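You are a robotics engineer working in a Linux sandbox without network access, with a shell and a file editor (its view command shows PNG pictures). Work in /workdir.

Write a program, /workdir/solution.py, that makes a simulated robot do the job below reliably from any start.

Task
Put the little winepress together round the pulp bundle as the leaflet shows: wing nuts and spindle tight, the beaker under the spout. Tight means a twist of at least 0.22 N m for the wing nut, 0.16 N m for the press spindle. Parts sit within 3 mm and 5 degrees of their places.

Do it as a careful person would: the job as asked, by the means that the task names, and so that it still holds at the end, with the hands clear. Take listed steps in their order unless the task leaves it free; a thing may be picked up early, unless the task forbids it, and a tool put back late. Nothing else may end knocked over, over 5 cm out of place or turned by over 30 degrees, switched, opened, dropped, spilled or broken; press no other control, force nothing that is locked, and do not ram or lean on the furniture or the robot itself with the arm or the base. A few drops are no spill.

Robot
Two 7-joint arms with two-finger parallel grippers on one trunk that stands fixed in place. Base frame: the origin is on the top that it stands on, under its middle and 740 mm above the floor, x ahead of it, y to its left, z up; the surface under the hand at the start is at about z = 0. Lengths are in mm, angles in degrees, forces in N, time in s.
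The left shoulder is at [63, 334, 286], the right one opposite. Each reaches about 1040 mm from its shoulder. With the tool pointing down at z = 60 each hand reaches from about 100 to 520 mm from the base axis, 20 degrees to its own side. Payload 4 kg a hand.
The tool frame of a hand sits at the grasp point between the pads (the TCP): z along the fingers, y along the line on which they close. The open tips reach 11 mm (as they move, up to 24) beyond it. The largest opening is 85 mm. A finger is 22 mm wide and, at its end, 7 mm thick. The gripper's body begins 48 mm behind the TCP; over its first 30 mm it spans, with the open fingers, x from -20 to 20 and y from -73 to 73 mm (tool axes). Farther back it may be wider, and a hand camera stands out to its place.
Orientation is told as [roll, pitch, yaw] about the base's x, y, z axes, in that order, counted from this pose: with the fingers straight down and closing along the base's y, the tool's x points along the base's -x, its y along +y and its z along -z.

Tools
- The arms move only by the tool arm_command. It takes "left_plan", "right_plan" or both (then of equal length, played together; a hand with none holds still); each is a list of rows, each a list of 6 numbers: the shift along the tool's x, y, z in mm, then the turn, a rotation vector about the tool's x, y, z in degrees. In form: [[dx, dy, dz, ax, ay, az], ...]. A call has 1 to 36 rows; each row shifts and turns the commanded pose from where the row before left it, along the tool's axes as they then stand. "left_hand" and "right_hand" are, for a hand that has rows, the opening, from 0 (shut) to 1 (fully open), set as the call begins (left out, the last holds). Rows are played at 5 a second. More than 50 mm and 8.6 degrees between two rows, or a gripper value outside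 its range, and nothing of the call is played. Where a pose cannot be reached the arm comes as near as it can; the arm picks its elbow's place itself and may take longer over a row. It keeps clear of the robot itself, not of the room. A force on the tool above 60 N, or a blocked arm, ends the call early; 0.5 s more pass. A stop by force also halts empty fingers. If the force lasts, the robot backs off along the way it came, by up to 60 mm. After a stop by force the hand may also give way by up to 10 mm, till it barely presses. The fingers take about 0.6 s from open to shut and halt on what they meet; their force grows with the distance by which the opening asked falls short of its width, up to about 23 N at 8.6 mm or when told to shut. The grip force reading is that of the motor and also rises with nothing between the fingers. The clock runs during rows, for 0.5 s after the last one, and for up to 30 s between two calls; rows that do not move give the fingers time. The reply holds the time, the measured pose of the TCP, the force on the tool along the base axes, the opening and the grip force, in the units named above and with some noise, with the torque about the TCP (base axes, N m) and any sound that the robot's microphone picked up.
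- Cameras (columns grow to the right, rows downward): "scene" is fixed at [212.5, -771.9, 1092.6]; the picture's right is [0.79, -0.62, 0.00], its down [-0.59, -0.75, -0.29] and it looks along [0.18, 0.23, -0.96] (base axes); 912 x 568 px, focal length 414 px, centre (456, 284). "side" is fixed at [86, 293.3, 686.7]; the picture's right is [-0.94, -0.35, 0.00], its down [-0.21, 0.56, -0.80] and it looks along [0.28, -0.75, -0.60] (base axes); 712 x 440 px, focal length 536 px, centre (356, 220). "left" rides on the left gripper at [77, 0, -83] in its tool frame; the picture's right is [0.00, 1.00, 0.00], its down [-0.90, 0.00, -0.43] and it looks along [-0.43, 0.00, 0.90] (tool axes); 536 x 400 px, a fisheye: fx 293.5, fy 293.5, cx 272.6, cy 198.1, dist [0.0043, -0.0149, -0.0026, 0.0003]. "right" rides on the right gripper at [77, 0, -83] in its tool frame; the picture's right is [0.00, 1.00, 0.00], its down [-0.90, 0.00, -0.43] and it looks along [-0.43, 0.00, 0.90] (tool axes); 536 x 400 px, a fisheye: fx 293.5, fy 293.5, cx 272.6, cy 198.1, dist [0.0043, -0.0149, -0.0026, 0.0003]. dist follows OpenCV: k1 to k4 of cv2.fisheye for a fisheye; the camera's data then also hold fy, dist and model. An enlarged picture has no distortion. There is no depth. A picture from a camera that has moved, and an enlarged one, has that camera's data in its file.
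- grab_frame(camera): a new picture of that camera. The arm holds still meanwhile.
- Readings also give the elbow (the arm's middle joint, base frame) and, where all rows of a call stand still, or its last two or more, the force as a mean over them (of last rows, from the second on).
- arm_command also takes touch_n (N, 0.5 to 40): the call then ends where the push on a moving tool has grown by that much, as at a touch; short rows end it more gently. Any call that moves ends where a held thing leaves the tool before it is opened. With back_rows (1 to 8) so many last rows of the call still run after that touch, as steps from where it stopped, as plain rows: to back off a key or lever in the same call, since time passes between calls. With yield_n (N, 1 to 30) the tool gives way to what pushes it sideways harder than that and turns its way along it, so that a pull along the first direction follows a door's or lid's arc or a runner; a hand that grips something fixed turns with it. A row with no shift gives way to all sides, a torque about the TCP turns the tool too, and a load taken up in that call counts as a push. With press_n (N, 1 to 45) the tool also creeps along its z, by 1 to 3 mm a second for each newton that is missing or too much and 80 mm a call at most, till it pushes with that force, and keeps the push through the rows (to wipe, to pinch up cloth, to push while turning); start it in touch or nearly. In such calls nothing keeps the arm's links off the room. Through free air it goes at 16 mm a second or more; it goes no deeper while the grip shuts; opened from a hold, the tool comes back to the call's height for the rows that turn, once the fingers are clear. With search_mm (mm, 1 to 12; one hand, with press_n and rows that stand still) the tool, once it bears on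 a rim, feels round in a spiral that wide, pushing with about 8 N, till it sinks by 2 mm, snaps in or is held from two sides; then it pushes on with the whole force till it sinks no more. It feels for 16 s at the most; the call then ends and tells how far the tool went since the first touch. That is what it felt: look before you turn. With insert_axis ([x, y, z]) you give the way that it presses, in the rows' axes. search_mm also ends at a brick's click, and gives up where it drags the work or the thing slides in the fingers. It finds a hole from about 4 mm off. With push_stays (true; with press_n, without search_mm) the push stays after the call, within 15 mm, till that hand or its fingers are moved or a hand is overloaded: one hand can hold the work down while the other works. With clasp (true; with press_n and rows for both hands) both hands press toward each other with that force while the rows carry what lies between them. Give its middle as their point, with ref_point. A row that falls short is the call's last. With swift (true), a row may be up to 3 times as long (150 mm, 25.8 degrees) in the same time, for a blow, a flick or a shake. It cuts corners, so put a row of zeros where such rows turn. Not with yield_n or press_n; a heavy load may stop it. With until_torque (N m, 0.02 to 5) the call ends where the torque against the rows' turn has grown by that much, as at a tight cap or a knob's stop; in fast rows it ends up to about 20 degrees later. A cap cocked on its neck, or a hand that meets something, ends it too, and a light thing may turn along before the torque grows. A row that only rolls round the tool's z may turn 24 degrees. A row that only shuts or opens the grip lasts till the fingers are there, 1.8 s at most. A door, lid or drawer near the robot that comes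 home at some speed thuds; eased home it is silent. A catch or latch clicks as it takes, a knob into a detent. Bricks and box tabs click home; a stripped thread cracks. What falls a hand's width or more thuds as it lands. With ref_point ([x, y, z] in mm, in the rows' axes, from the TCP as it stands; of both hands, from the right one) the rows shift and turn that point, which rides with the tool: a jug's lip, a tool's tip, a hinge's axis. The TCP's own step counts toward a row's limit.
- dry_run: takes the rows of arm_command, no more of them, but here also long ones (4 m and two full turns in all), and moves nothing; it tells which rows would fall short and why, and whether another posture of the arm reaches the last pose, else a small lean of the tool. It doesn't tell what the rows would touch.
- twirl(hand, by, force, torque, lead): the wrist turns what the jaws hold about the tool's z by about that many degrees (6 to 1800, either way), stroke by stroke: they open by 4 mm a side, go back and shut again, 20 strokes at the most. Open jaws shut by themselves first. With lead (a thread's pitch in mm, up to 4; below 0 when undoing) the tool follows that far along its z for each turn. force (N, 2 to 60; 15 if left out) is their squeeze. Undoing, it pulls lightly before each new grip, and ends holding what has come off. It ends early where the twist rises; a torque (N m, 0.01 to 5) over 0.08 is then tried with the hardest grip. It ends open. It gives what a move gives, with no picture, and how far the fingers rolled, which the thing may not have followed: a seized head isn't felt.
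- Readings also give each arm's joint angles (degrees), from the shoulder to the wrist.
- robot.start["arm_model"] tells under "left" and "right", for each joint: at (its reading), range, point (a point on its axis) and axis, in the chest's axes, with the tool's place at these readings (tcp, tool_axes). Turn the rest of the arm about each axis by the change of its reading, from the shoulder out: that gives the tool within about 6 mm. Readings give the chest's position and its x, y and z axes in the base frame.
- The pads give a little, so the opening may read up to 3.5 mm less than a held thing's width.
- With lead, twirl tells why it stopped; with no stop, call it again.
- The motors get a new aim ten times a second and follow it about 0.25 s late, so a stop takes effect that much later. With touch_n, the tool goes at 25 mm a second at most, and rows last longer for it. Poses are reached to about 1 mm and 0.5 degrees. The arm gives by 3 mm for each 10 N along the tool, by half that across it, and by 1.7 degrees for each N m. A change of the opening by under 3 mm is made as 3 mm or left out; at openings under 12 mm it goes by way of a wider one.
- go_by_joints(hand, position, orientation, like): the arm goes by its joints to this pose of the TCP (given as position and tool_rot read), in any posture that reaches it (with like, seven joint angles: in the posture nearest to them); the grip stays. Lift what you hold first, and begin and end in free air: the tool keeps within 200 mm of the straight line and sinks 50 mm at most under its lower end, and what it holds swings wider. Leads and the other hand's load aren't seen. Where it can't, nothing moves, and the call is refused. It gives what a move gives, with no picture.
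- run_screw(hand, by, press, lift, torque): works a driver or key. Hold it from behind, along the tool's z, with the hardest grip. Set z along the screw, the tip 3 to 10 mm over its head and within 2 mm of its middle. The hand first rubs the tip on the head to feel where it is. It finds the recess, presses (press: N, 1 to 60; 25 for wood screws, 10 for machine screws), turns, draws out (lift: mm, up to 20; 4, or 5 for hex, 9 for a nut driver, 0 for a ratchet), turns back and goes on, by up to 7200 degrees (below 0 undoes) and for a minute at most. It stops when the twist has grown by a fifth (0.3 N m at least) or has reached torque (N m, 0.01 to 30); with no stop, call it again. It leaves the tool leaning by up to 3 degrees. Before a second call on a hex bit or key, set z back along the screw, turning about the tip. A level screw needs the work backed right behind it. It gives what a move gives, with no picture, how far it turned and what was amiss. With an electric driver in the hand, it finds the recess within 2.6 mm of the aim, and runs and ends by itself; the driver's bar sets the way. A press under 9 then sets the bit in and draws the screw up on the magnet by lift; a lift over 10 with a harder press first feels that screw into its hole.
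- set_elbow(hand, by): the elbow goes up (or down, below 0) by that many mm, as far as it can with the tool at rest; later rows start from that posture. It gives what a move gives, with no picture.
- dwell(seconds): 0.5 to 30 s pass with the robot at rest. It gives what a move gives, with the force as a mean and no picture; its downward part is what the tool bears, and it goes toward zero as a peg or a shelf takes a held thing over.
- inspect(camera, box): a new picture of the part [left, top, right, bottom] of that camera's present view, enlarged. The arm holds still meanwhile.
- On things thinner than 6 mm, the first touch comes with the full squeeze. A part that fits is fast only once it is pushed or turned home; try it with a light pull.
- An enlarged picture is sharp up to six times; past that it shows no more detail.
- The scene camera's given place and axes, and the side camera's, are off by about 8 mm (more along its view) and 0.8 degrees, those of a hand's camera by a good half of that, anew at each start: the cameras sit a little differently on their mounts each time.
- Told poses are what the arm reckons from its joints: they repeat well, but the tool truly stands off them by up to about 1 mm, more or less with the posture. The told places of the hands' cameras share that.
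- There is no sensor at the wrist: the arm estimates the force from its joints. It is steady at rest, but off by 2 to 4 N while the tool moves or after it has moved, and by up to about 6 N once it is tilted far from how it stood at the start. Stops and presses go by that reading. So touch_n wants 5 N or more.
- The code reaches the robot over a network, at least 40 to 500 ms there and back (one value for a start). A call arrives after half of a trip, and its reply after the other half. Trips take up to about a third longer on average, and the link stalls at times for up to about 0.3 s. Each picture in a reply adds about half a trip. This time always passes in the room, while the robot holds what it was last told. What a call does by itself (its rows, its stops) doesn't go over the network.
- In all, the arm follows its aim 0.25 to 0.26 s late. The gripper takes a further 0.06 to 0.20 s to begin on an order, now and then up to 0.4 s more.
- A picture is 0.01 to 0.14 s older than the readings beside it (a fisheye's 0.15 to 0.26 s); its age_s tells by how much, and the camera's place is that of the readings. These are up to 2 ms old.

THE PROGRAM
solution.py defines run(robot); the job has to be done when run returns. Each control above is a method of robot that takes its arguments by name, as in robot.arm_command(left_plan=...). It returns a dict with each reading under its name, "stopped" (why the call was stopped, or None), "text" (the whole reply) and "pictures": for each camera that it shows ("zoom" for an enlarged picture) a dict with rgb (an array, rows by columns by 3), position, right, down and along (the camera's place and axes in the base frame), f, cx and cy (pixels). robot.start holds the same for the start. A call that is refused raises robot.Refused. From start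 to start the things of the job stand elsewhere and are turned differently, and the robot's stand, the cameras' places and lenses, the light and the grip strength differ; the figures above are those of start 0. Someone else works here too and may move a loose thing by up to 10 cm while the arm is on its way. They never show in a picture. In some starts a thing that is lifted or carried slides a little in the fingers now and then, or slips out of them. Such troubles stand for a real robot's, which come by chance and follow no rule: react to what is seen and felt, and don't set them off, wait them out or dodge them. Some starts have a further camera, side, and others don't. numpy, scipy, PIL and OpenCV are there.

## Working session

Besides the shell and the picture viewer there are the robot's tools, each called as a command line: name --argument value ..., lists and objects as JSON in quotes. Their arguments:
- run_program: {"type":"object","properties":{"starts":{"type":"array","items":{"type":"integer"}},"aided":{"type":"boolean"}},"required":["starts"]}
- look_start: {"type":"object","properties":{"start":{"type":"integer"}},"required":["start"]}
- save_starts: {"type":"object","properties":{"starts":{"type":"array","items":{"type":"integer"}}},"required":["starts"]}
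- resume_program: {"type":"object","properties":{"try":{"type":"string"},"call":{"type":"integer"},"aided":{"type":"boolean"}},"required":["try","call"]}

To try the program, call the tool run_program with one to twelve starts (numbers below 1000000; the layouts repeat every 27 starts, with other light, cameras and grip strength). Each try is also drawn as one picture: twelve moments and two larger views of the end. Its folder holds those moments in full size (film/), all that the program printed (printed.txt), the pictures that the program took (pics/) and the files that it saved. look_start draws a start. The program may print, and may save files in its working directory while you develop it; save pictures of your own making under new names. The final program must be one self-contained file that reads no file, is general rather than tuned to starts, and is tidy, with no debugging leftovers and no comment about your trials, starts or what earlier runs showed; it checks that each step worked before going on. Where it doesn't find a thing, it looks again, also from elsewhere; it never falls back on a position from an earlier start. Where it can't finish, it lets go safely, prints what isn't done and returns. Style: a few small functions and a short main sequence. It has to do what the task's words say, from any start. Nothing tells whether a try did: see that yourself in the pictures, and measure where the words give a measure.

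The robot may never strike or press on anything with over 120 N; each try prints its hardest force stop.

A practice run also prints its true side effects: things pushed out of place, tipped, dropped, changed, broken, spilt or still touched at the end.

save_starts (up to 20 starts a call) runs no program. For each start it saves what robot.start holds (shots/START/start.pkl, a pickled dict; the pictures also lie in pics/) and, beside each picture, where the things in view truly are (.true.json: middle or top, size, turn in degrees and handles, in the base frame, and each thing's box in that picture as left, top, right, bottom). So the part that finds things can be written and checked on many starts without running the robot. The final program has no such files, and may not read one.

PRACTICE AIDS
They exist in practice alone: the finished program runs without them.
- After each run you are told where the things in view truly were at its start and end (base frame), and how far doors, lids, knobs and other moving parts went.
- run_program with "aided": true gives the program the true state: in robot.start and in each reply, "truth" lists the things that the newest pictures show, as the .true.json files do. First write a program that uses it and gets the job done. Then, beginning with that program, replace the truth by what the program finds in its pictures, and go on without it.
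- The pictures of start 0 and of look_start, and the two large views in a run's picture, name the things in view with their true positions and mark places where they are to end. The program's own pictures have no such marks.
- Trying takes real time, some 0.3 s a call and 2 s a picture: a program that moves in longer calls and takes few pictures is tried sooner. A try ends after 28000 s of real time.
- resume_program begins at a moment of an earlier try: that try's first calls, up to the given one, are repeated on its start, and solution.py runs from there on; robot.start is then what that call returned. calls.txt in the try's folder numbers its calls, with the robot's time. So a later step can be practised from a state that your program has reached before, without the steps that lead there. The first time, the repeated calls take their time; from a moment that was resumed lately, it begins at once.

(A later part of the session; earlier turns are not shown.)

run_program --starts '[106,108,109,110,111,112,113,114,115,116,117,118]'

```text
start 106: the program ran to its end; ended at 1049 s after 574 calls; force stops 0; side effects: none; picture: runs/041_start106/film.png
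truly, at the start (base frame, mm): winepress base middle [380.0, -326.0, 101.0], turned 0.0 degrees; oak stave middle [89.0, -63.0, 52.0], turned -80.0 degrees; oak stave middle [99.0, -114.0, 52.0], turned -80.0 degrees; oak stave middle [108.0, -165.0, 52.0], turned -80.0 degrees; oak stave middle [137.0, -54.0, 52.0], turned -80.0 degrees; oak stave middle [146.0, -105.0, 52.0], turned -80.0 degrees; oak stave middle [155.0, -156.0, 52.0], turned -80.0 degrees; oak stave middle [184.0, -45.0, 52.0], turned -80.0 degrees; oak stave middle [193.0, -97.0, 52.0], turned -80.0 degrees; oak stave middle [202.0, -148.0, 52.0], turned -80.0 degrees; tied pulp bundle middle [196.0, -543.0, 34.0], turned -120.0 degrees; steel hoop middle [364.0, -26.0, 10.0], turned -74.0 degrees; wooden follower middle [257.0, -712.0, 22.0], turned 98.0 degrees; crossbeam middle [438.0, -622.0, 9.0], turned -90.0 degrees; juice beaker middle [542.0, -541.0, 19.0], turned 159.0 degrees; wing nut middle [136.0, -429.0, 10.0], turned -8.0 degrees
truly, at the end (base frame, mm): winepress base middle [380.0, -326.0, 101.0], turned 0.0 degrees; oak stave middle [328.0, -328.0, 105.0], turned 120.0 degrees; oak stave middle [400.0, -355.0, 105.0], turned -160.0 degrees; oak stave middle [360.0, -355.0, 105.0], turned 160.0 degrees; oak stave middle [321.0, -289.0, 105.0], turned -100.0 degrees; oak stave middle [418.0, -253.0, 105.0], turned 140.0 degrees; oak stave middle [380.0, -239.0, 105.0], turned 180.0 degrees; oak stave middle [438.0, -289.0, 105.0], turned -80.0 degrees; oak stave middle [431.0, -329.0, 105.0], turned 60.0 degrees; oak stave middle [341.0, -253.0, 105.0], turned -140.0 degrees; tied pulp bundle middle [378.0, -299.0, 106.0], turned -90.0 degrees; steel hoop middle [380.0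, -299.0, 146.0], turned -149.0 degrees; wooden follower middle [379.0, -299.0, 136.0], turned 83.0 degrees; crossbeam middle [381.0, -299.0, 181.0], turned 0.0 degrees; juice beaker middle [380.0, -415.0, 23.0], turned 100.0 degrees; wing nut middle [505.0, -299.0, 201.0], turned 150.0 degrees
The winepress is together.

start 108: the program ran to its end; ended at 1173 s after 601 calls; force stops 0; side effects: none; picture: runs/041_start108/film.png
truly, at the start (base frame, mm): winepress base middle [409.0, -510.0, 101.0], turned -87.0 degrees; oak stave middle [201.0, -160.0, 52.0], turned -98.0 degrees; oak stave middle [194.0, -212.0, 52.0], turned -98.0 degrees; oak stave middle [187.0, -264.0, 52.0], turned -98.0 degrees; oak stave middle [249.0, -167.0, 52.0], turned -98.0 degrees; oak stave middle [242.0, -218.0, 52.0], turned -98.0 degrees; oak stave middle [235.0, -270.0, 52.0], turned -98.0 degrees; oak stave middle [296.0, -173.0, 52.0], turned -98.0 degrees; oak stave middle [290.0, -225.0, 52.0], turned -98.0 degrees; oak stave middle [283.0, -276.0, 52.0], turned -98.0 degrees; tied pulp bundle middle [164.0, -692.0, 33.0], turned 40.0 degrees; steel hoop middle [440.0, -135.0, 10.0], turned -72.0 degrees; wooden follower middle [246.0, -850.0, 22.0], turned -82.0 degrees; crossbeam middle [555.0, -824.0, 9.0], turned -169.0 degrees; juice beaker middle [159.0, -390.0, 19.0], turned -33.0 degrees; wing nut middle [245.0, -508.0, 10.0], turned -59.0 degrees
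truly, at the end (base frame, mm): winepress base middle [408.0, -510.0, 101.0], turned -87.0 degrees; oak stave middle [381.0, -532.0, 105.0], turned 113.0 degrees; oak stave middle [479.0, -469.0, 105.0], turned 133.0 degrees; oak stave middle [442.0, -450.0, 105.0], turned 173.0 degrees; oak stave middle [494.0, -507.0, 105.0], turned 93.0 degrees; oak stave middle [408.0, -562.0, 105.0], turned 153.0 degrees; oak stave middle [448.0, -567.0, 105.0], turned -167.0 degrees; oak stave middle [378.0, -492.0, 105.0], turned 73.0 degrees; oak stave middle [483.0, -545.0, 105.0], turned 53.0 degrees; oak stave middle [403.0, -459.0, 105.0], turned 33.0 degrees; tied pulp bundle middle [435.0, -510.0, 106.0], turned -33.0 degrees; steel hoop middle [437.0, -509.0, 146.0], turned 22.0 degrees; wooden follower middle [436.0, -509.0, 136.0], turned -93.0 degrees; crossbeam middle [435.0, -510.0, 181.0], turned 93.0 degrees; juice beaker middle [320.0, -514.0, 23.0], turned -151.0 degrees; wing nut middle [429.0, -384.0, 201.0], turned 112.0 degrees
The winepress is together.

start 109: the program ran to its end; ended at 1397 s after 676 calls; force stops 0; side effects: none; picture: runs/041_start109/film.png
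truly, at the start (base frame, mm): winepress base middle [377.0, -517.0, 101.0], turned -90.0 degrees; oak stave middle [227.0, -166.0, 52.0], turned -107.0 degrees; oak stave middle [213.0, -216.0, 52.0], turned -107.0 degrees; oak stave middle [198.0, -265.0, 52.0], turned -107.0 degrees; oak stave middle [273.0, -179.0, 52.0], turned -107.0 degrees; oak stave middle [259.0, -229.0, 52.0], turned -107.0 degrees; oak stave middle [244.0, -279.0, 52.0], turned -107.0 degrees; oak stave middle [319.0, -193.0, 52.0], turned -107.0 degrees; oak stave middle [305.0, -243.0, 52.0], turned -107.0 degrees; oak stave middle [290.0, -293.0, 52.0], turned -107.0 degrees; tied pulp bundle middle [344.0, -763.0, 34.0], turned -99.0 degrees; steel hoop middle [435.0, -245.0, 10.0], turned -90.0 degrees; wooden follower middle [80.0, -817.0, 22.0], turned -103.0 degrees; crossbeam middle [651.0, -713.0, 9.0], turned 141.0 degrees; juice beaker middle [133.0, -448.0, 19.0], turned -38.0 degrees; wing nut middle [192.0, -591.0, 10.0], turned -36.0 degrees
truly, at the end (base frame, mm): winepress base middle [376.0, -517.0, 101.0], turned -89.0 degrees; oak stave middle [373.0, -465.0, 105.0], turned -150.0 degrees; oak stave middle [375.0, -569.0, 105.0], turned 150.0 degrees; oak stave middle [414.0, -458.0, 105.0], turned 170.0 degrees; oak stave middle [450.0, -554.0, 105.0], turned -129.0 degrees; oak stave middle [347.0, -497.0, 105.0], turned -110.0 degrees; oak stave middle [449.0, -478.0, 105.0], turned 130.0 degrees; oak stave middle [414.0, -575.0, 105.0], turned -170.0 degrees; oak stave middle [463.0, -516.0, 105.0], turned 90.0 degrees; oak stave middle [348.0, -537.0, 105.0], turned 111.0 degrees; tied pulp bundle middle [402.0, -517.0, 106.0], turned 170.0 degrees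; steel hoop middle [403.0, -516.0, 146.0], turned -119.0 degrees; wooden follower middle [403.0, -517.0, 136.0], turned -116.0 degrees; crossbeam middle [404.0, -518.0, 181.0], turned 91.0 degrees; juice beaker middle [289.0, -517.0, 23.0], turned -143.0 degrees; wing nut middle [405.0, -642.0, 201.0], turned 110.0 degrees
The winepress is together.

start 110: the program ran to its end; ended at 1460 s after 693 calls; force stops 0; side effects: none; picture: runs/041_start110/film.png
truly, at the start (base frame, mm): winepress base middle [365.0, -503.0, 101.0], turned -95.0 degrees; oak stave middle [205.0, -161.0, 52.0], turned -123.0 degrees; oak stave middle [177.0, -205.0, 52.0], turned -123.0 degrees; oak stave middle [148.0, -249.0, 52.0], turned -123.0 degrees; oak stave middle [245.0, -187.0, 52.0], turned -123.0 degrees; oak stave middle [217.0, -231.0, 52.0], turned -123.0 degrees; oak stave middle [189.0, -275.0, 52.0], turned -123.0 degrees; oak stave middle [285.0, -214.0, 52.0], turned -123.0 degrees; oak stave middle [257.0, -257.0, 52.0], turned -123.0 degrees; oak stave middle [229.0, -301.0, 52.0], turned -123.0 degrees; tied pulp bundle middle [324.0, -755.0, 34.0], turned -85.0 degrees; steel hoop middle [452.0, -207.0, 10.0], turned -82.0 degrees; wooden follower middle [155.0, -909.0, 22.0], turned -158.0 degrees; crossbeam middle [445.0, -825.0, 9.0], turned -90.0 degrees; juice beaker middle [177.0, -491.0, 19.0], turned -62.0 degrees; wing nut middle [205.0, -711.0, 10.0], turned 136.0 degrees
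truly, at the end (base frame, mm): winepress base middle [365.0, -504.0, 101.0], turned -95.0 degrees; oak stave middle [335.0, -522.0, 105.0], turned 105.0 degrees; oak stave middle [397.0, -565.0, 105.0], turned -175.0 degrees; oak stave middle [408.0, -448.0, 105.0], turned 165.0 degrees; oak stave middle [434.0, -548.0, 105.0], turned -135.0 degrees; oak stave middle [358.0, -555.0, 105.0], turned 145.0 degrees; oak stave middle [441.0, -472.0, 105.0], turned 125.0 degrees; oak stave middle [338.0, -481.0, 105.0], turned 65.0 degrees; oak stave middle [367.0, -452.0, 105.0], turned -155.0 degrees; oak stave middle [451.0, -512.0, 105.0], turned 85.0 degrees; tied pulp bundle middle [393.0, -506.0, 106.0], turned -180.0 degrees; steel hoop middle [393.0, -506.0, 146.0], turned 1.0 degrees; wooden follower middle [393.0, -507.0, 136.0], turned -178.0 degrees; crossbeam middle [391.0, -507.0, 181.0], turned -95.0 degrees; juice beaker middle [276.0, -496.0, 23.0], turned -104.0 degrees; wing nut middle [403.0, -382.0, 201.0], turned -29.0 degrees
The winepress is together.

start 111: the program ran to its end; ended at 1475 s after 732 calls; force stops 0; side effects: none; picture: runs/041_start111/film.png
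truly, at the start (base frame, mm): winepress base middle [347.0, -323.0, 101.0], turned 1.0 degrees; oak stave middle [125.0, -4.0, 52.0], turned -73.0 degrees; oak stave middle [140.0, -54.0, 52.0], turned -73.0 degrees; oak stave middle [156.0, -103.0, 52.0], turned -73.0 degrees; oak stave middle [170.0, 10.0, 52.0], turned -73.0 degrees; oak stave middle [186.0, -39.0, 52.0], turned -73.0 degrees; oak stave middle [202.0, -89.0, 52.0], turned -73.0 degrees; oak stave middle [216.0, 25.0, 52.0], turned -73.0 degrees; oak stave middle [232.0, -25.0, 52.0], turned -73.0 degrees; oak stave middle [247.0, -75.0, 52.0], turned -73.0 degrees; tied pulp bundle middle [267.0, -543.0, 34.0], turned -103.0 degrees; steel hoop middle [409.0, -12.0, 10.0], turned -112.0 degrees; wooden follower middle [82.0, -671.0, 22.0], turned 145.0 degrees; crossbeam middle [572.0, -519.0, 9.0], turned 174.0 degrees; juice beaker middle [245.0, -740.0, 19.0], turned 43.0 degrees; wing nut middle [380.0, -533.0, 10.0], turned -46.0 degrees
truly, at the end (base frame, mm): winepress base middle [347.0, -323.0, 101.0], turned 1.0 degrees; oak stave middle [296.0, -327.0, 105.0], turned 121.0 degrees; oak stave middle [308.0, -251.0, 105.0], turned -139.0 degrees; oak stave middle [328.0, -352.0, 105.0], turned 161.0 degrees; oak stave middle [288.0, -286.0, 105.0], turned -99.0 degrees; oak stave middle [384.0, -250.0, 105.0], turned 141.0 degrees; oak stave middle [345.0, -236.0, 105.0], turned 2.0 degrees; oak stave middle [405.0, -285.0, 105.0], turned -79.0 degrees; oak stave middle [399.0, -324.0, 105.0], turned 61.0 degrees; oak stave middle [368.0, -351.0, 105.0], turned -159.0 degrees; tied pulp bundle middle [347.0, -296.0, 106.0], turned -163.0 degrees; steel hoop middle [347.0,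 -296.0, 146.0], turned 155.0 degrees; wooden follower middle [347.0, -297.0, 136.0], turned 131.0 degrees; crossbeam middle [348.0, -297.0, 181.0], turned -179.0 degrees; juice beaker middle [348.0, -411.0, 23.0], turned -1.0 degrees; wing nut middle [472.0, -294.0, 201.0], turned 154.0 degrees
The winepress is together.

start 112: the program ran to its end; ended at 1307 s after 577 calls; force stops 0; side effects: none; picture: runs/041_start112/film.png
truly, at the start (base frame, mm): winepress base middle [354.0, -451.0, 101.0], turned -89.0 degrees; oak stave middle [156.0, -135.0, 52.0], turned -94.0 degrees; oak stave middle [152.0, -187.0, 52.0], turned -94.0 degrees; oak stave middle [148.0, -239.0, 52.0], turned -94.0 degrees; oak stave middle [204.0, -139.0, 52.0], turned -94.0 degrees; oak stave middle [200.0, -191.0, 52.0], turned -94.0 degrees; oak stave middle [196.0, -243.0, 52.0], turned -94.0 degrees; oak stave middle [252.0, -143.0, 52.0], turned -94.0 degrees; oak stave middle [248.0, -195.0, 52.0], turned -94.0 degrees; oak stave middle [244.0, -246.0, 52.0], turned -94.0 degrees; tied pulp bundle middle [87.0, -629.0, 28.0], turned 20.0 degrees; steel hoop middle [425.0, -165.0, 10.0], turned 28.0 degrees; wooden follower middle [242.0, -896.0, 22.0], turned 22.0 degrees; crossbeam middle [445.0, -775.0, 9.0], turned -90.0 degrees; juice beaker middle [174.0, -401.0, 19.0], turned 111.0 degrees; wing nut middle [352.0, -666.0, 10.0], turned -49.0 degrees
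truly, at the end (base frame, mm): winepress base middle [354.0, -451.0, 101.0], turned -89.0 degrees; oak stave middle [326.0, -471.0, 105.0], turned 111.0 degrees; oak stave middle [393.0, -509.0, 105.0], turned -169.0 degrees; oak stave middle [390.0, -392.0, 105.0], turned 171.0 degrees; oak stave middle [427.0, -487.0, 105.0], turned -129.0 degrees; oak stave middle [353.0, -502.0, 105.0], turned 151.0 degrees; oak stave middle [426.0, -411.0, 105.0], turned 131.0 degrees; oak stave middle [324.0, -431.0, 105.0], turned 71.0 degrees; oak stave middle [350.0, -399.0, 105.0], turned -149.0 degrees; oak stave middle [440.0, -449.0, 105.0], turned 91.0 degrees; tied pulp bundle middle [381.0, -451.0, 106.0], turned -24.0 degrees; steel hoop middle [382.0, -449.0, 146.0], turned 121.0 degrees; wooden follower middle [382.0, -449.0, 136.0], turned 8.0 degrees; crossbeam middle [382.0, -451.0, 181.0], turned -89.0 degrees; juice beaker middle [265.0, -453.0, 23.0], turned 69.0 degrees; wing nut middle [378.0, -325.0, 201.0], turned 147.0 degrees
The winepress is together.

start 113: the program ran to its end; ended at 274 s after 122 calls; force stops 0; side effects: none; picture: runs/041_start113/film.png
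truly, at the start (base frame, mm): winepress base middle [366.0, -497.0, 101.0], turned -92.0 degrees; oak stave middle [225.0, -158.0, 52.0], turned -96.0 degrees; oak stave middle [220.0, -210.0, 52.0], turned -96.0 degrees; oak stave middle [215.0, -261.0, 52.0], turned -96.0 degrees; oak stave middle [272.0, -163.0, 52.0], turned -96.0 degrees; oak stave middle [267.0, -214.0, 52.0], turned -96.0 degrees; oak stave middle [262.0, -266.0, 52.0], turned -96.0 degrees; oak stave middle [320.0, -167.0, 52.0], turned -96.0 degrees; oak stave middle [315.0, -219.0, 52.0], turned -96.0 degrees; oak stave middle [310.0, -271.0, 52.0], turned -96.0 degrees; tied pulp bundle middle [105.0, -679.0, 28.0], turned 152.0 degrees; steel hoop middle [452.0, -198.0, 10.0], turned -168.0 degrees; wooden follower middle [165.0, -929.0, 22.0], turned 180.0 degrees; crossbeam middle [574.0, -727.0, 9.0], turned -12.0 degrees; juice beaker middle [142.0, -460.0, 19.0], turned 123.0 degrees; wing nut middle [571.0, -619.0, 10.0], turned -138.0 degrees
truly, at the end (base frame, mm): winepress base middle [366.0, -497.0, 101.0], turned -92.0 degrees; oak stave middle [225.0, -158.0, 52.0], turned -96.0 degrees; oak stave middle [220.0, -210.0, 52.0], turned -96.0 degrees; oak stave middle [205.0, -270.0, 25.0], turned -100.0 degrees; oak stave middle [272.0, -163.0, 52.0], turned -96.0 degrees; oak stave middle [267.0, -214.0, 52.0], turned -96.0 degrees; oak stave middle [268.0, -267.0, 52.0], turned -96.0 degrees; oak stave middle [320.0, -167.0, 52.0], turned -96.0 degrees; oak stave middle [315.0, -219.0, 52.0], turned -96.0 degrees; oak stave middle [310.0, -271.0, 52.0], turned -96.0 degrees; tied pulp bundle middle [392.0, -497.0, 106.0], turned 89.0 degrees; steel hoop middle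 [452.0, -198.0, 10.0], turned -168.0 degrees; wooden follower middle [165.0, -929.0, 22.0], turned 180.0 degrees; crossbeam middle [574.0, -727.0, 9.0], turned -12.0 degrees; juice beaker middle [142.0, -460.0, 19.0], turned 123.0 degrees; wing nut middle [571.0, -619.0, 10.0], turned -138.0 degrees
Stopped: the stave lies out of reach. Not done: staves, hoop, follower, crossbeam, wing nuts, tightening the wing nuts, spindle, tightening the spindle, beaker

start 114: the program ran to its end; ended at 1317 s after 652 calls; force stops 0; side effects: none; picture: runs/041_start114/film.png
truly, at the start (base frame, mm): winepress base middle [344.0, -451.0, 101.0], turned -86.0 degrees; oak stave middle [172.0, -143.0, 52.0], turned -91.0 degrees; oak stave middle [170.0, -195.0, 52.0], turned -91.0 degrees; oak stave middle [169.0, -247.0, 52.0], turned -91.0 degrees; oak stave middle [220.0, -144.0, 52.0], turned -91.0 degrees; oak stave middle [218.0, -196.0, 52.0], turned -91.0 degrees; oak stave middle [217.0, -248.0, 52.0], turned -91.0 degrees; oak stave middle [268.0, -145.0, 52.0], turned -91.0 degrees; oak stave middle [266.0, -197.0, 52.0], turned -91.0 degrees; oak stave middle [265.0, -249.0, 52.0], turned -91.0 degrees; tied pulp bundle middle [24.0, -693.0, 28.0], turned -123.0 degrees; steel hoop middle [396.0, -171.0, 10.0], turned 78.0 degrees; wooden follower middle [196.0, -852.0, 22.0], turned 177.0 degrees; crossbeam middle [533.0, -661.0, 9.0], turned -92.0 degrees; juice beaker middle [68.0, -541.0, 19.0], turned 5.0 degrees; wing nut middle [400.0, -752.0, 10.0], turned 168.0 degrees
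truly, at the end (base frame, mm): winepress base middle [344.0, -450.0, 101.0], turned -86.0 degrees; oak stave middle [317.0, -473.0, 105.0], turned 114.0 degrees; oak stave middle [413.0, -407.0, 105.0], turned 134.0 degrees; oak stave middle [377.0, -389.0, 105.0], turned 175.0 degrees; oak stave middle [419.0, -483.0, 105.0], turned -126.0 degrees; oak stave middle [345.0, -502.0, 105.0], turned 154.0 degrees; oak stave middle [385.0, -506.0, 105.0], turned -166.0 degrees; oak stave middle [314.0, -432.0, 105.0], turned 74.0 degrees; oak stave middle [430.0, -444.0, 105.0], turned 94.0 degrees; oak stave middle [337.0, -399.0, 105.0], turned -146.0 degrees; tied pulp bundle middle [371.0, -449.0, 106.0], turned -180.0 degrees; steel hoop middle [372.0, -448.0, 146.0], turned 126.0 degrees; wooden follower middle [371.0, -449.0, 136.0], turned 165.0 degrees; crossbeam middle [371.0, -449.0, 181.0], turned -86.0 degrees; juice beaker middle [255.0, -457.0, 23.0], turned -28.0 degrees; wing nut middle [362.0, -323.0, 201.0], turned 154.0 degrees
The winepress is together.

start 115: the program ran to its end; ended at 1165 s after 610 calls; force stops 0; side effects: none; picture: runs/041_start115/film.png
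truly, at the start (base frame, mm): winepress base middle [349.0, -487.0, 101.0], turned -87.0 degrees; oak stave middle [192.0, -154.0, 52.0], turned -100.0 degrees; oak stave middle [183.0, -206.0, 52.0], turned -100.0 degrees; oak stave middle [174.0, -257.0, 52.0], turned -100.0 degrees; oak stave middle [239.0, -163.0, 52.0], turned -100.0 degrees; oak stave middle [230.0, -214.0, 52.0], turned -100.0 degrees; oak stave middle [221.0, -265.0, 52.0], turned -100.0 degrees; oak stave middle [286.0, -171.0, 52.0], turned -100.0 degrees; oak stave middle [277.0, -222.0, 52.0], turned -100.0 degrees; oak stave middle [268.0, -274.0, 52.0], turned -100.0 degrees; tied pulp bundle middle [97.0, -772.0, 28.0], turned 72.0 degrees; steel hoop middle [457.0, -152.0, 10.0], turned 0.0 degrees; wooden follower middle [150.0, -921.0, 22.0], turned 24.0 degrees; crossbeam middle [506.0, -822.0, 9.0], turned -92.0 degrees; juice beaker middle [145.0, -632.0, 19.0], turned 35.0 degrees; wing nut middle [355.0, -693.0, 10.0], turned 30.0 degrees
truly, at the end (base frame, mm): winepress base middle [349.0, -486.0, 101.0], turned -87.0 degrees; oak stave middle [321.0, -509.0, 105.0], turned 113.0 degrees; oak stave middle [390.0, -543.0, 105.0], turned -167.0 degrees; oak stave middle [383.0, -425.0, 105.0], turned 173.0 degrees; oak stave middle [319.0, -467.0, 105.0], turned 73.0 degrees; oak stave middle [350.0, -538.0, 105.0], turned 153.0 degrees; oak stave middle [419.0, -444.0, 105.0], turned 133.0 degrees; oak stave middle [424.0, -520.0, 105.0], turned 53.0 degrees; oak stave middle [435.0, -481.0, 105.0], turned 93.0 degrees; oak stave middle [344.0, -435.0, 105.0], turned -147.0 degrees; tied pulp bundle middle [377.0, -485.0, 106.0], turned 15.0 degrees; steel hoop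 middle [377.0, -484.0, 146.0], turned -74.0 degrees; wooden follower middle [376.0, -484.0, 136.0], turned 12.0 degrees; crossbeam middle [377.0, -485.0, 181.0], turned -87.0 degrees; juice beaker middle [260.0, -492.0, 23.0], turned 41.0 degrees; wing nut middle [383.0, -610.0, 201.0], turned -67.0 degrees
The winepress is together.

start 116: the program ran to its end; ended at 1238 s after 632 calls; force stops 0; side effects: none; picture: runs/041_start116/film.png
truly, at the start (base frame, mm): winepress base middle [317.0, -362.0, 101.0], turned 101.0 degrees; oak stave middle [159.0, -42.0, 52.0], turned -95.0 degrees; oak stave middle [155.0, -94.0, 52.0], turned -95.0 degrees; oak stave middle [150.0, -146.0, 52.0], turned -95.0 degrees; oak stave middle [207.0, -46.0, 52.0], turned -95.0 degrees; oak stave middle [203.0, -98.0, 52.0], turned -95.0 degrees; oak stave middle [198.0, -150.0, 52.0], turned -95.0 degrees; oak stave middle [255.0, -51.0, 52.0], turned -95.0 degrees; oak stave middle [250.0, -102.0, 52.0], turned -95.0 degrees; oak stave middle [246.0, -154.0, 52.0], turned -95.0 degrees; tied pulp bundle middle [77.0, -455.0, 28.0], turned 86.0 degrees; steel hoop middle [370.0, -85.0, 10.0], turned -89.0 degrees; wooden follower middle [155.0, -775.0, 22.0], turned -86.0 degrees; crossbeam middle [399.0, -686.0, 9.0], turned -89.0 degrees; juice beaker middle [92.0, -234.0, 19.0], turned 29.0 degrees; wing nut middle [573.0, -556.0, 10.0], turned 119.0 degrees
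truly, at the end (base frame, mm): winepress base middle [316.0, -362.0, 101.0], turned 101.0 degrees; oak stave middle [290.0, -426.0, 105.0], turned -179.0 degrees; oak stave middle [328.0, -412.0, 105.0], turned -139.0 degrees; oak stave middle [309.0, -311.0, 105.0], turned 161.0 degrees; oak stave middle [269.0, -311.0, 105.0], turned -159.0 degrees; oak stave middle [348.0, -377.0, 105.0], turned 81.0 degrees; oak stave middle [252.0, -413.0, 105.0], turned 141.0 degrees; oak stave middle [238.0, -338.0, 105.0], turned -119.0 degrees; oak stave middle [231.0, -378.0, 105.0], turned 101.0 degrees; oak stave middle [341.0, -337.0, 105.0], turned 121.0 degrees; tied pulp bundle middle [288.0, -367.0, 106.0], turned 157.0 degrees; steel hoop middle [290.0, -367.0, 146.0], turned -168.0 degrees; wooden follower middle [290.0, -368.0, 136.0], turned -74.0 degrees; crossbeam middle [290.0, -368.0, 181.0], turned -79.0 degrees; juice beaker middle [403.0, -346.0, 23.0], turned 51.0 degrees; wing nut middle [266.0, -244.0, 201.0], turned 172.0 degrees
The winepress is together.

start 117: the program ran to its end; ended at 1266 s after 626 calls; force stops 0; side effects: none; picture: runs/041_start117/film.png
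truly, at the start (base frame, mm): winepress base middle [344.0, -376.0, 101.0], turned -95.0 degrees; oak stave middle [171.0, 13.0, 52.0], turned -112.0 degrees; oak stave middle [152.0, -35.0, 52.0], turned -112.0 degrees; oak stave middle [132.0, -83.0, 52.0], turned -112.0 degrees; oak stave middle [216.0, -5.0, 52.0], turned -112.0 degrees; oak stave middle [196.0, -54.0, 52.0], turned -112.0 degrees; oak stave middle [176.0, -102.0, 52.0], turned -112.0 degrees; oak stave middle [260.0, -24.0, 52.0], turned -112.0 degrees; oak stave middle [240.0, -72.0, 52.0], turned -112.0 degrees; oak stave middle [220.0, -120.0, 52.0], turned -112.0 degrees; tied pulp bundle middle [65.0, -572.0, 28.0], turned 159.0 degrees; steel hoop middle [390.0, -107.0, 10.0], turned -101.0 degrees; wooden follower middle [215.0, -762.0, 22.0], turned -82.0 degrees; crossbeam middle [516.0, -652.0, 9.0], turned -1.0 degrees; juice beaker middle [137.0, -441.0, 19.0], turned -42.0 degrees; wing nut middle [549.0, -532.0, 10.0], turned 151.0 degrees
truly, at the end (base frame, mm): winepress base middle [343.0, -378.0, 101.0], turned -95.0 degrees; oak stave middle [386.0, -324.0, 105.0], turned 164.0 degrees; oak stave middle [412.0, -423.0, 105.0], turned -135.0 degrees; oak stave middle [346.0, -326.0, 105.0], turned -155.0 degrees; oak stave middle [429.0, -386.0, 105.0], turned 85.0 degrees; oak stave middle [313.0, -396.0, 105.0], turned 105.0 degrees; oak stave middle [336.0, -429.0, 105.0], turned 145.0 degrees; oak stave middle [375.0, -440.0, 105.0], turned -175.0 degrees; oak stave middle [316.0, -355.0, 105.0], turned -115.0 degrees; oak stave middle [420.0, -347.0, 105.0], turned 125.0 degrees; tied pulp bundle middle [369.0, -381.0, 106.0], turned -161.0 degrees; steel hoop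 middle [371.0, -380.0, 146.0], turned -135.0 degrees; wooden follower middle [371.0, -381.0, 136.0], turned -78.0 degrees; crossbeam middle [370.0, -382.0, 181.0], turned -95.0 degrees; juice beaker middle [255.0, -370.0, 23.0], turned -60.0 degrees; wing nut middle [359.0, -505.0, 201.0], turned 120.0 degrees
The winepress is together.

start 118: the program ran to its end; ended at 1422 s after 646 calls; force stops 0; side effects: none; picture: runs/041_start118/film.png
truly, at the start (base frame, mm): winepress base middle [313.0, -460.0, 101.0], turned -90.0 degrees; oak stave middle [124.0, -128.0, 52.0], turned -90.0 degrees; oak stave middle [124.0, -180.0, 52.0], turned -90.0 degrees; oak stave middle [124.0, -232.0, 52.0], turned -90.0 degrees; oak stave middle [172.0, -129.0, 52.0], turned -90.0 degrees; oak stave middle [172.0, -181.0, 52.0], turned -90.0 degrees; oak stave middle [172.0, -233.0, 52.0], turned -90.0 degrees; oak stave middle [220.0, -129.0, 52.0], turned -90.0 degrees; oak stave middle [220.0, -181.0, 52.0], turned -90.0 degrees; oak stave middle [220.0, -233.0, 52.0], turned -90.0 degrees; tied pulp bundle middle [254.0, -736.0, 33.0], turned -86.0 degrees; steel hoop middle [372.0, -197.0, 10.0], turned -57.0 degrees; wooden follower middle [14.0, -789.0, 22.0], turned 8.0 degrees; crossbeam middle [523.0, -698.0, 9.0], turned -90.0 degrees; juice beaker middle [145.0, -432.0, 19.0], turned -75.0 degrees; wing nut middle [108.0, -568.0, 10.0], turned -45.0 degrees
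truly, at the end (base frame, mm): winepress base middle [313.0, -460.0, 101.0], turned -90.0 degrees; oak stave middle [285.0, -481.0, 105.0], turned 110.0 degrees; oak stave middle [351.0, -519.0, 105.0], turned -170.0 degrees; oak stave middle [350.0, -402.0, 105.0], turned 170.0 degrees; oak stave middle [284.0, -440.0, 105.0], turned 70.0 degrees; oak stave middle [310.0, -511.0, 105.0], turned 150.0 degrees; oak stave middle [386.0, -422.0, 105.0], turned 130.0 degrees; oak stave middle [386.0, -498.0, 105.0], turned -130.0 degrees; oak stave middle [310.0, -408.0, 105.0], turned -150.0 degrees; oak stave middle [400.0, -461.0, 105.0], turned 90.0 degrees; tied pulp bundle middle [339.0, -461.0, 106.0], turned -161.0 degrees; steel hoop middle [341.0, -459.0, 146.0], turned -116.0 degrees; wooden follower middle [341.0, -461.0, 136.0], turned -6.0 degrees; crossbeam middle [340.0, -459.0, 181.0], turned -90.0 degrees; juice beaker middle [225.0, -461.0, 23.0], turned -101.0 degrees; wing nut middle [340.0, -335.0, 201.0], turned 157.0 degrees
The winepress is together.
```

```bash
cd /workdir; tail -n1 runs/041_start*/printed.txt | grep -v "^$" | paste - - | cut -c1-150; python3 an.py 041 | cut -c1-420 | grep -v "^  \(bundle0\|hoop0\)@[0-9]*: L[0-9.]* L[0-9.]* H[0-9.]* H[0-9.]* put[-0-9.]* L[0-9.]* off [^A-Z<]*$"
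```

```text
==> runs/041_start106/printed.txt <==	The winepress is together.
==> runs/041_start108/printed.txt <==	The winepress is together.
==> runs/041_start109/printed.txt <==	The winepress is together.
==> runs/041_start110/printed.txt <==	The winepress is together.
==> runs/041_start111/printed.txt <==	The winepress is together.
==> runs/041_start112/printed.txt <==	The winepress is together.
==> runs/041_start113/printed.txt <==	Stopped: the stave lies out of reach. Not done: staves, hoop, follower, crossbeam, wing nuts, tightening the win
==> runs/041_start114/printed.txt <==	The winepress is together.
==> runs/041_start115/printed.txt <==	The winepress is together.
==> runs/041_start116/printed.txt <==	The winepress is together.
==> runs/041_start117/printed.txt <==	The winepress is together.
==> runs/041_start118/printed.txt <==	The winepress is together.
041_start106 
  bundle0@104: L0.3 L0.28 H0.32 H0.28 put-1.3 L0.29 off [-1.7 -0.9 0. ] 0.2 1.4 NUDGE L0.28 off [-1. 0.1 0. ] -0.7 1.9 L0.29 off [-1.7 -0.1 0. ] -0.1 0.8
  beaker0@1046: L0.45 L0.46 H0.4 H0.39 P0.38[-1.7, 1.5, 0.6] put1.4 L0.49 off [0.8 2.3 0. ] 1.8 0.8 NUDGE L0.46 off [0.1 2.3 0. ] 0.9 0.2 L0.46 off [0. 0.2 0. ] 0.8 0.2 L0.51 off [0.5 0.3 0. ] 1.7 0.8
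041_start108 
  stave8@410: L0.53 L0.47 H0.52 H0.44 P0.33[-2.1, 2.3, 0.2] put0.9 L0.45 off [0.1 0.5 0. ] 0.2 1.0
  hoop0@457: L0.61 L0.62 H0.55 [0.2 0.7 -0.1 5.3 -1.0 -0.4] H0.49 put-4.4 L0.51 off [-0. -4.4 -0. ] 0.8 0.3 NUDGE L0.52 off [-0.6 -4.5 0. ] 0.9 0.4 L0.51 off [0.3 -0.5 0. ] 1.1 0.5 L0.5 off [0.9 -0. 0. ] 0.6 0.4
  beam0@520: L0.69 L0.69 H0.66 H0.64 [0.4 -0.1 3.7 -0.3 -0.1 -0.2] put-0.3 L0.63 off [-0.1 -0.2 0. ] -0.7 0.6
  nut0@584: stop L0.49 L0.5 H0.43 H0.51 put-2.1 L0.52 L0.51 H0.55 H0.52 P0.38[0.6, -3.4, 0.7] put1.6 FEEL(it sank and bears agai) put-3.6 L0.47 off [-0.9 0. 0. ] 0.3 0.4
  nut1@654: stop L0.49 L0.5 H0.47 H0.54 put-1.1 L0.49 L0.49 H0.46 H0.47 [0.1 -0.2 0.1 0.9 -0.4 7.9] H0.45 put3.8 FEEL(it sank and bears agai) put-0.6 L0.49 off [1.1 0.5 0. ] -0.8 0.3
  tightnut1@943: L0.5 str12 pr0.44 L0.45 P0.43[-0.8, -2.4, 0.3] off [-1. 0.6 0. ] 0.1 0.5
  spindle0@983: L0.38 L0.36 H0.38 H0.43 P0.38[0.8, 4.0, 0.3] put3.1 L0.42 off [-0.8 -0.2 0.3] 1.6 0.6
  tightspindle0@1137: L0.44 str12 pr0.48 L0.52 P0.49[-1.2, -3.3, -0.3] off [0.1 -1.1 0. ] 1.2 1.2
041_start109 
  stave3@369: L0.53 L0.52 H0.56 {heard: thud } <stopped in row 19 (right hand): the held thing left the tool@240> SEARCH found[310 -414 0 90 0 -80] stop L0.49 L0.5 H0.44 H0.45 put0.9 L0.65 L0.66 H0.63 H0.5 put-0.6 L0.5 off [-2.7 0.7 0. ] -0.5 1.6
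  hoop0@602: L0.54 L0.55 H0.52 H0.49 put-1.6 L0.55 off [-1.7 0.7 0. ] 0.1 0.1 NUDGE L0.52 off [-2.2 -0. 0. ] 0.2 0.0 L0.52 off [-0.9 -0.4 0. ] 0.3 0.1 L0.56 off [-0.8 0.4 0. ] 0.1 0.1
  nut1@869: stop L0.45 L0.47 H0.53 <the arm has no way there@757> H0.52 put-0.6 stop L0.49 L0.49 {left the tool; the commanded pose is now the measu} <the fingers missed the nut@790> stop L0.09 L0.49 L0.48 H0.52 H0.54 put-2.4 L0.55 L0.55 H0.53 H0.47 put4.0 FEEL(it sank and bears agai) put-1.3 L0.48 off [0.6 0.7 0. ] -0.3 0.3
041_start110 
  beam0@566: L0.66 L0.66 H0.65 H0.59 put29.0 FEEL(it sank and bears agai) FEEL(it sank and bears agai) put-0.7 L0.58 off [-0.9 -0.1 -0. ] -0.8 0.5
  nut0@736: stop L0.48 L0.5 H0.44 H0.46 put-2.2 stop L0.37 L0.38 H0.4 H0.38 {left the tool; the commanded pose is now the measu} put14.8 FEEL() put0.2 SEARCH found[475 -210 -2 0 0 101] <the nut has slipped out@705> L0.5 L0.51 H0.49 H0.46 put-0.6 L0.45 off [0.8 -0.5 0. ] -0.3 0.3
  nut1@884: stop L0.45 L0.45 H0.42 H0.43 put-2.5 stop L0.42 L0.41 H0.44 <the arm has no way there@793> H0.47 put0.2 stop L0.42 L0.42 H0.44 H0.52 put-2.5 L0.54 L0.5 H0.43 H0.47 put2.6 FEEL(it sank and bears agai) put-2.6 L0.44 off [-0.7 0.1 0. ] -0.5 0.3
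  spindle0@1247: stop L0.25 L0.31 H0.31 H0.33 put-2.1 L0.32 L0.32 H0.33 H0.33 P0.36[2.5, -2.9, 0.1] put2.0 L0.36 off [-0.2 0.9 0. ] 0.4 1.1
  beaker0@1455: L0.46 L0.46 H0.44 H0.44 put0.4 L0.52 off [1.4 -1.1 0. ] 0.2 0.6 NUDGE L0.38 off [2.6 1. -0. ] -0.0 1.9 L0.39 off [-0.1 -0.1 0. ] 0.1 2.1 L0.52 off [-0.3 -0.8 0. ] 0.4 0.5
041_start111 
  bundle0@121: L0.29 L0.31 H0.27 H0.25 put0.2 L0.28 off [0.6 -1.8 0. ] -0.0 1.1 NUDGE L0.27 off [0.5 -2.5 0. ] 0.2 1.5 L0.28 off [0. -0.6 0. ] 0.3 1.4 L0.28 off [0.3 -0.6 0. ] -0.2 1.1
  nut0@610: stop L0.48 L0.5 H0.47 H0.53 put-2.9 L0.55 L0.54 H0.45 H0.44 put3.9 FEEL(it sank and bears agai) put-1.1 L0.5 off [-0.2 -0.4 0. ] -0.3 0.3
  nut1@803: stop L0.44 L0.46 H0.45 H0.46 put-3.2 stop L0.46 L0.46 H0.48 {heard: thud } <stopped in row 20 (right hand): the held thing left the tool@663> SEARCH found[419 -542 8 90 19 -150] stop L0.53 L0.53 H0.5 H0.51 put4.1 stop L0.39 L0.38 H0.43 H0.37 put-1.4 L0.53 L0.57 H0.5 H0.49 put2.5 FEEL(it sank and bears agai) put-2.0 L0.45 off [0.4 -0. 0. ] -1.1 1.1
  spindle0@1268: stop <the spindle cannot be gripped where it lies@1140> stop L0.04 <the spindle cannot be gripped where it lies@1154> stop <the spindle cannot be gripped where it lies@1179> stop L0.05 <the spindle cannot be gripped where it lies@1193> stop L0.32 L0.35 H0.3 H0.35 put-0.8 L0.39 L0.37 H0.34 H0.41 P0.39[-0.1, 2.6, -0.8] put0.6 L0.46 P0.4[-0.0, 2.3, -0.4] off [0.5 -0.9 -0.3] -0.8 3.6
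  tightspindle0@1432: L0.45 str5 pr0.14 str13 pr0.96 L0.49 P0.47[-0.0, -4.0, 1.3] off [1.2 -2. 0. ] 1.0 2.1
041_start112 
  nut1@743: stop L0.54 L0.52 H0.5 H0.51 put-1.8 L0.54 L0.54 H0.52 H0.53 P0.41[0.3, -3.6, 0.4] put-0.6 L0.47 off [-0.4 0. 0. ] -0.0 0.4
  tightnut0@899: L0.52 str12 pr0.5 L0.44 P0.42[0.3, 3.2, 0.0] off [0.4 -0.3 0. ] -1.8 1.4
  tightnut1@1061: L0.52 str12 pr0.48 L0.47 P0.46[-0.2, -2.3, 0.0] off [-0.6 0.3 0. ] -0.2 0.5
  spindle0@1107: L0.33 L0.35 H0.36 H0.41 P0.42[-0.5, 3.4, -0.2] put0.3 L0.43 off [0. -0.7 0.1] 0.5 0.8
  tightspindle0@1263: L0.44 str12 pr0.76 L0.5 P0.5[-0.6, -2.3, 0.1] off [0.9 -1.2 0. ] 1.3 0.9
041_start113 
  END: L0.56 L0.54 H0.62 {heard: thud } <stopped in row 4 (right hand): the held thing left the tool;@118> SEARCH found[250 -301 17 -54 89 107] stop <the stave lies out of reach@186> stop <the stave lies out of reach@196> stop <the stave lies out of reach@206> stop <the stave lies out of reach@215> stop <the stave lies out of reach@225> stop <the stave lies out of reach@235> stop <the stave cannot be gripped where it
041_start114 
  stave6@351: L0.5 L0.5 H0.58 H0.47 [1.3 0.1 6.9 0.2 -3.8 -0.0] P0.33[-3.4, -0.1, -0.0] H0.49 put0.6 L0.53 off [-0.1 0.6 0. ] 1.6 0.8
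  stave7@417: L0.51 L0.51 H0.57 H0.5 P0.37[3.4, 1.9, -0.0] put18.7 FEEL() put-0.1 H0.49 put0.7 L0.4 off [-0.4 -0.5 0. ] 0.8 0.6
  beam0@561: L0.69 L0.67 H0.69 H0.63 put28.8 FEEL(it sank and bears agai) put-1.1 L0.62 off [0.1 -0.2 0. ] -0.7 0.4
  nut0@629: stop L0.43 L0.47 H0.46 H0.56 put-0.8 L0.52 L0.51 H0.52 H0.45 P0.41[2.0, -3.5, -0.4] put4.0 FEEL(it sank and bears agai) put-0.7 L0.45 off [1. 0.9 0. ] -1.3 1.0
  nut1@696: stop L0.49 L0.49 H0.46 H0.49 put-0.8 L0.53 L0.52 H0.53 H0.51 P0.43[-0.3, 2.8, 0.0] put3.9 FEEL(it sank and bears agai) put-0.9 L0.47 off [-0.5 0.6 0. ] 0.2 0.3
  tightnut0@858: L0.49 str4 pr0.02 str12 pr0.56 L0.42 P0.43[-0.4, -2.4, 0.1] off [0.6 0.2 0. ] -1.3 1.1
  tightnut1@1016: L0.49 str12 pr0.55 L0.45 P0.46[-0.7, 3.0, 0.0] off [-0.5 0.6 0. ] -0.8 1.1
  tightspindle0@1220: L0.45 str12 pr0.51 L0.49 P0.49[0.8, -0.0, 0.3] off [0.1 -1.1 0. ] 1.4 1.3
  beaker0@1313: L0.46 L0.47 {left the tool; the commanded pose is now the measu} SEARCH found[64 -550 0 0 0 0] <the beaker has slipped out@1281> L0.46 L0.46 H0.39 H0.44 put0.6 L0.5 off [-0.4 0.6 0. ] 1.4 0.7
041_start115 
  hoop0@442: L0.48 L0.49 H0.44 H0.49 [-1.2 0.3 -1.0 7.4 0.2 -1.0] H0.45 put-6.4 L0.49 off [0.6 0.5 0. ] 0.1 0.1
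  beam0@506: L0.66 L0.66 H0.64 H0.59 [0.6 -0.1 4.4 -0.2 0.2 0.1] put-0.6 L0.59 off [0.7 -0.2 0. ] -0.6 0.2
  beaker0@1161: L0.44 L0.46 H0.37 H0.42 put0.8 L0.52 off [-0.5 1.8 0. ] 1.0 0.6 NUDGE L0.42 off [-2.4 4.3 0. ] 0.7 1.1 L0.42 off [-0.3 -0.5 0. ] 0.7 0.9 L0.52 off [0. -0.5 0. ] 0.9 0.7
041_start116 
  bundle0@119: L0.23 L0.23 H0.25 H0.3 put-0.3 L0.25 off [-2.4 -0.1 0. ] 0.6 0.4 NUDGE L0.29 off [-2.3 -0.2 -0. ] -0.2 0.3 L0.29 off [-0.1 -0.1 -0. ] -0.2 0.5 L0.26 off [-1.1 0.7 0. ] -0.8 0.3
  beaker0@1231: L0.37 L0.37 H0.25 <the beaker is not held as it should be@1183> H0.33 put0.7 L0.38 L0.38 H0.29 H0.32 put1.1 L0.48 off [-0. -0.9 0. ] 1.3 0.3
041_start117 
  stave0@137: L0.52 L0.53 H0.58 H0.46 [1.8 0.0 3.6 0.1 0.7 0.1] put1.3 L0.51 off [-0.2 0.5 0. ] 1.7 0.1
  stave7@388: L0.5 L0.48 H0.64 H0.56 put20.5 FEEL(it sank and bears agai) put1.1 L0.48 off [0. 1. 0.] 0.3 1.8
  beam0@557: L0.74 L0.73 H0.66 H0.63 put27.6 FEEL() put-2.6 H0.6 [-2.8 0.1 -0.4 0.2 6.5 0.2] P0.44[2.4, -0.2, -0.1] H0.63 put-1.8 L0.61 off [-0.2 -0.2 0. ] -1.0 0.3
  nut0@652: stop L0.54 L0.45 H0.41 [0.5 -1.7 2.2 -0.2 13.4 0.5] H0.53 put-2.0 stop L0.49 L0.5 H0.52 H0.56 put-2.9 L0.55 L0.54 H0.53 H0.47 put-0.5 L0.48 off [1.5 0. 0. ] -1.5 0.6
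  nut1@720: stop L0.49 L0.51 H0.47 H0.51 [-0.0 0.0 0.1 0.1 4.4 0.1] put-0.4 L0.6 L0.58 H0.49 H0.49 put2.9 FEEL(it sank and bears agai) put-1.8 L0.49 off [-0.9 0.4 0. ] 0.5 0.4
  spindle0@1062: L0.39 L0.41 H0.42 H0.45 P0.42[4.5, -2.5, 0.3] put2.7 L0.51 off [-0.1 1. 0. ] 1.8 0.7
  tightspindle0@1226: L0.44 str11 pr-0.01 str13 pr0.7 L0.49 P0.49[-4.7, 2.1, -0.3] off [0.1 -1. 0. ] 1.1 1.2
041_start118 
  bundle0@137: L0.28 L0.28 H0.24 H0.23 put0.3 L0.25 off [1.5 1.1 0. ] -0.1 1.2 NUDGE L0.23 off [1.8 1.7 0. ] 0.5 0.2 L0.24 off [0.9 0.6 0. ] 0.3 0.0 L0.24 off [-0.5 -0.2 0. ] 0.3 0.3 L0.24 off [-0.7 -0.5 0. ] 0.2 0.9
  stave3@302: L0.54 L0.54 H0.56 H0.54 P0.4[-0.7, 2.7, -0.1] put0.2 L0.47 off [0.1 -0.2 0. ] 0.4 0.2
  beam0@629: L0.63 L0.63 H0.65 H0.6 put29.4 FEEL(it sank and bears agai) FEEL(it sank and bears agai) put-0.2 L0.58 off [0. 1.4 0. ] -0.6 0.5
  nut1@775: stop L0.45 L0.49 H0.45 H0.54 put-0.2 L0.51 L0.5 H0.49 H0.47 put4.5 FEEL(it sank and bears agai) put0.0 L0.47 off [-0.4 0.5 0. ] -0.5 1.1
  spindle0@1223: L0.3 L0.36 H0.36 H0.43 P0.39[2.0, -3.8, 0.4] put1.9 L0.43 off [-0.1 1.8 0. ] 1.6 0.3
  tightspindle0@1378: L0.39 str12 pr0.71 L0.47 P0.44[-2.6, 3.2, -0.4] off [0.2 0.6 0. ] 1.3 1.0
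```

```bash
cd /workdir && grep -v "^ *t " runs/041_start113/log.txt | sed 's/ \+/ /g' | awk '/SEARCH/{f=1} f' | grep -v travel | head -34 | cut -c1-150; ls runs/041_start113/fit* | tail -12
```

```text
SEARCH stave
 candidate stave [ 362.5 -878.7 0.1 1.7 -0. 163.3] 0.05 0.01
 candidate stave [ 249.5 -301.3 17.2 -53.8 88.9 107.4] 0.23 0.08
 candidate stave [ 179. -288.1 13.9 -2.6 89.3 -15.6] 0.16 0.02
 candidate stave [ 345.1 -882.8 0.5 -2.8 -1.4 70.4] 0.17 0.03
 candidate stave [ 233.1 -299. 14. -40.9 88.6 128.2] 0.17 0.02
 candidate stave [ 432.6 -884.2 17.3 12.4 89.4 -167.7] 0.26 0.0
 candidate stave [ 343.6 -843.3 0.1 0.5 -0.4 -2.2] 0.03 0.0
 candidate stave [ 201.2 -301.2 17.5 -91.8 89.7 -86.8] 0.19 0.04
 candidate stave [ 209.7 -275.7 5.1 -0.2 -1. 87.2] 0.08 0.03
 candidate stave [ 337. -518.6 57.8 2.6 -0.1 113.6] 0.05 0.0
 candidate stave [ 361.1 -544.7 59.6 2.4 -1.6 144.6] 0.04 0.0
 candidate stave [ 408.1 -552.8 54.9 2.1 3.1 -168.5] 0.16 0.0
 candidate stave [ 434.3 -542.5 57.8 2.7 -0.4 -128.6] 0.12 0.01
 candidate stave [ 452.5 -502.2 59.3 -0.4 0.4 -88.8] 0.09 0.0
 candidate stave [ 441.6 -461.3 58.2 1.1 3. -53.6] 0.02 0.0
 candidate stave [ 407.3 -440.5 56.2 0.7 -2.9 -11.1] -0.01 -0.0
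 candidate stave [ 364.2 -445.6 57.6 1.8 0.4 32. ] 0.06 0.0
 candidate stave [ 335.9 -477.9 55.5 0.5 1.1 67.1] 0.11 0.01
found stave [ 249.5 -301.3 17.2 -53.8 88.9 107.4]
SCAN stave 0.55 [0.9] [ 252.8 -276. 24.2 89.1 -1.3 -98.5]
 -> fit019
grip stave stop inf None None
SCAN stave 0.55 [0.9] [ 252.3 -275.8 24. 89. -1.2 -98.7]
 -> fit020
TROUBLE the stave lies out of reach
grip stave stop inf None None
SCAN stave 0.56 [0.9] [ 252.3 -275.8 24.2 89.1 -1.3 -98.6]
 -> fit021
TROUBLE the stave lies out of reach
grip stave stop inf None None
SCAN stave 0.55 [0.9] [ 252.3 -275.8 24.2 89.1 -1.3 -98.6]
 -> fit022
TROUBLE the stave lies out of reach
runs/041_start113/fit017.jpg
runs/041_start113/fit018.jpg
runs/041_start113/fit019.jpg
runs/041_start113/fit020.jpg
runs/041_start113/fit021.jpg
runs/041_start113/fit022.jpg
runs/041_start113/fit023.jpg
runs/041_start113/fit024.jpg
runs/041_start113/fit025.jpg
runs/041_start113/fit026.jpg
runs/041_start113/fit027.jpg
runs/041_start113/fit028.jpg
```

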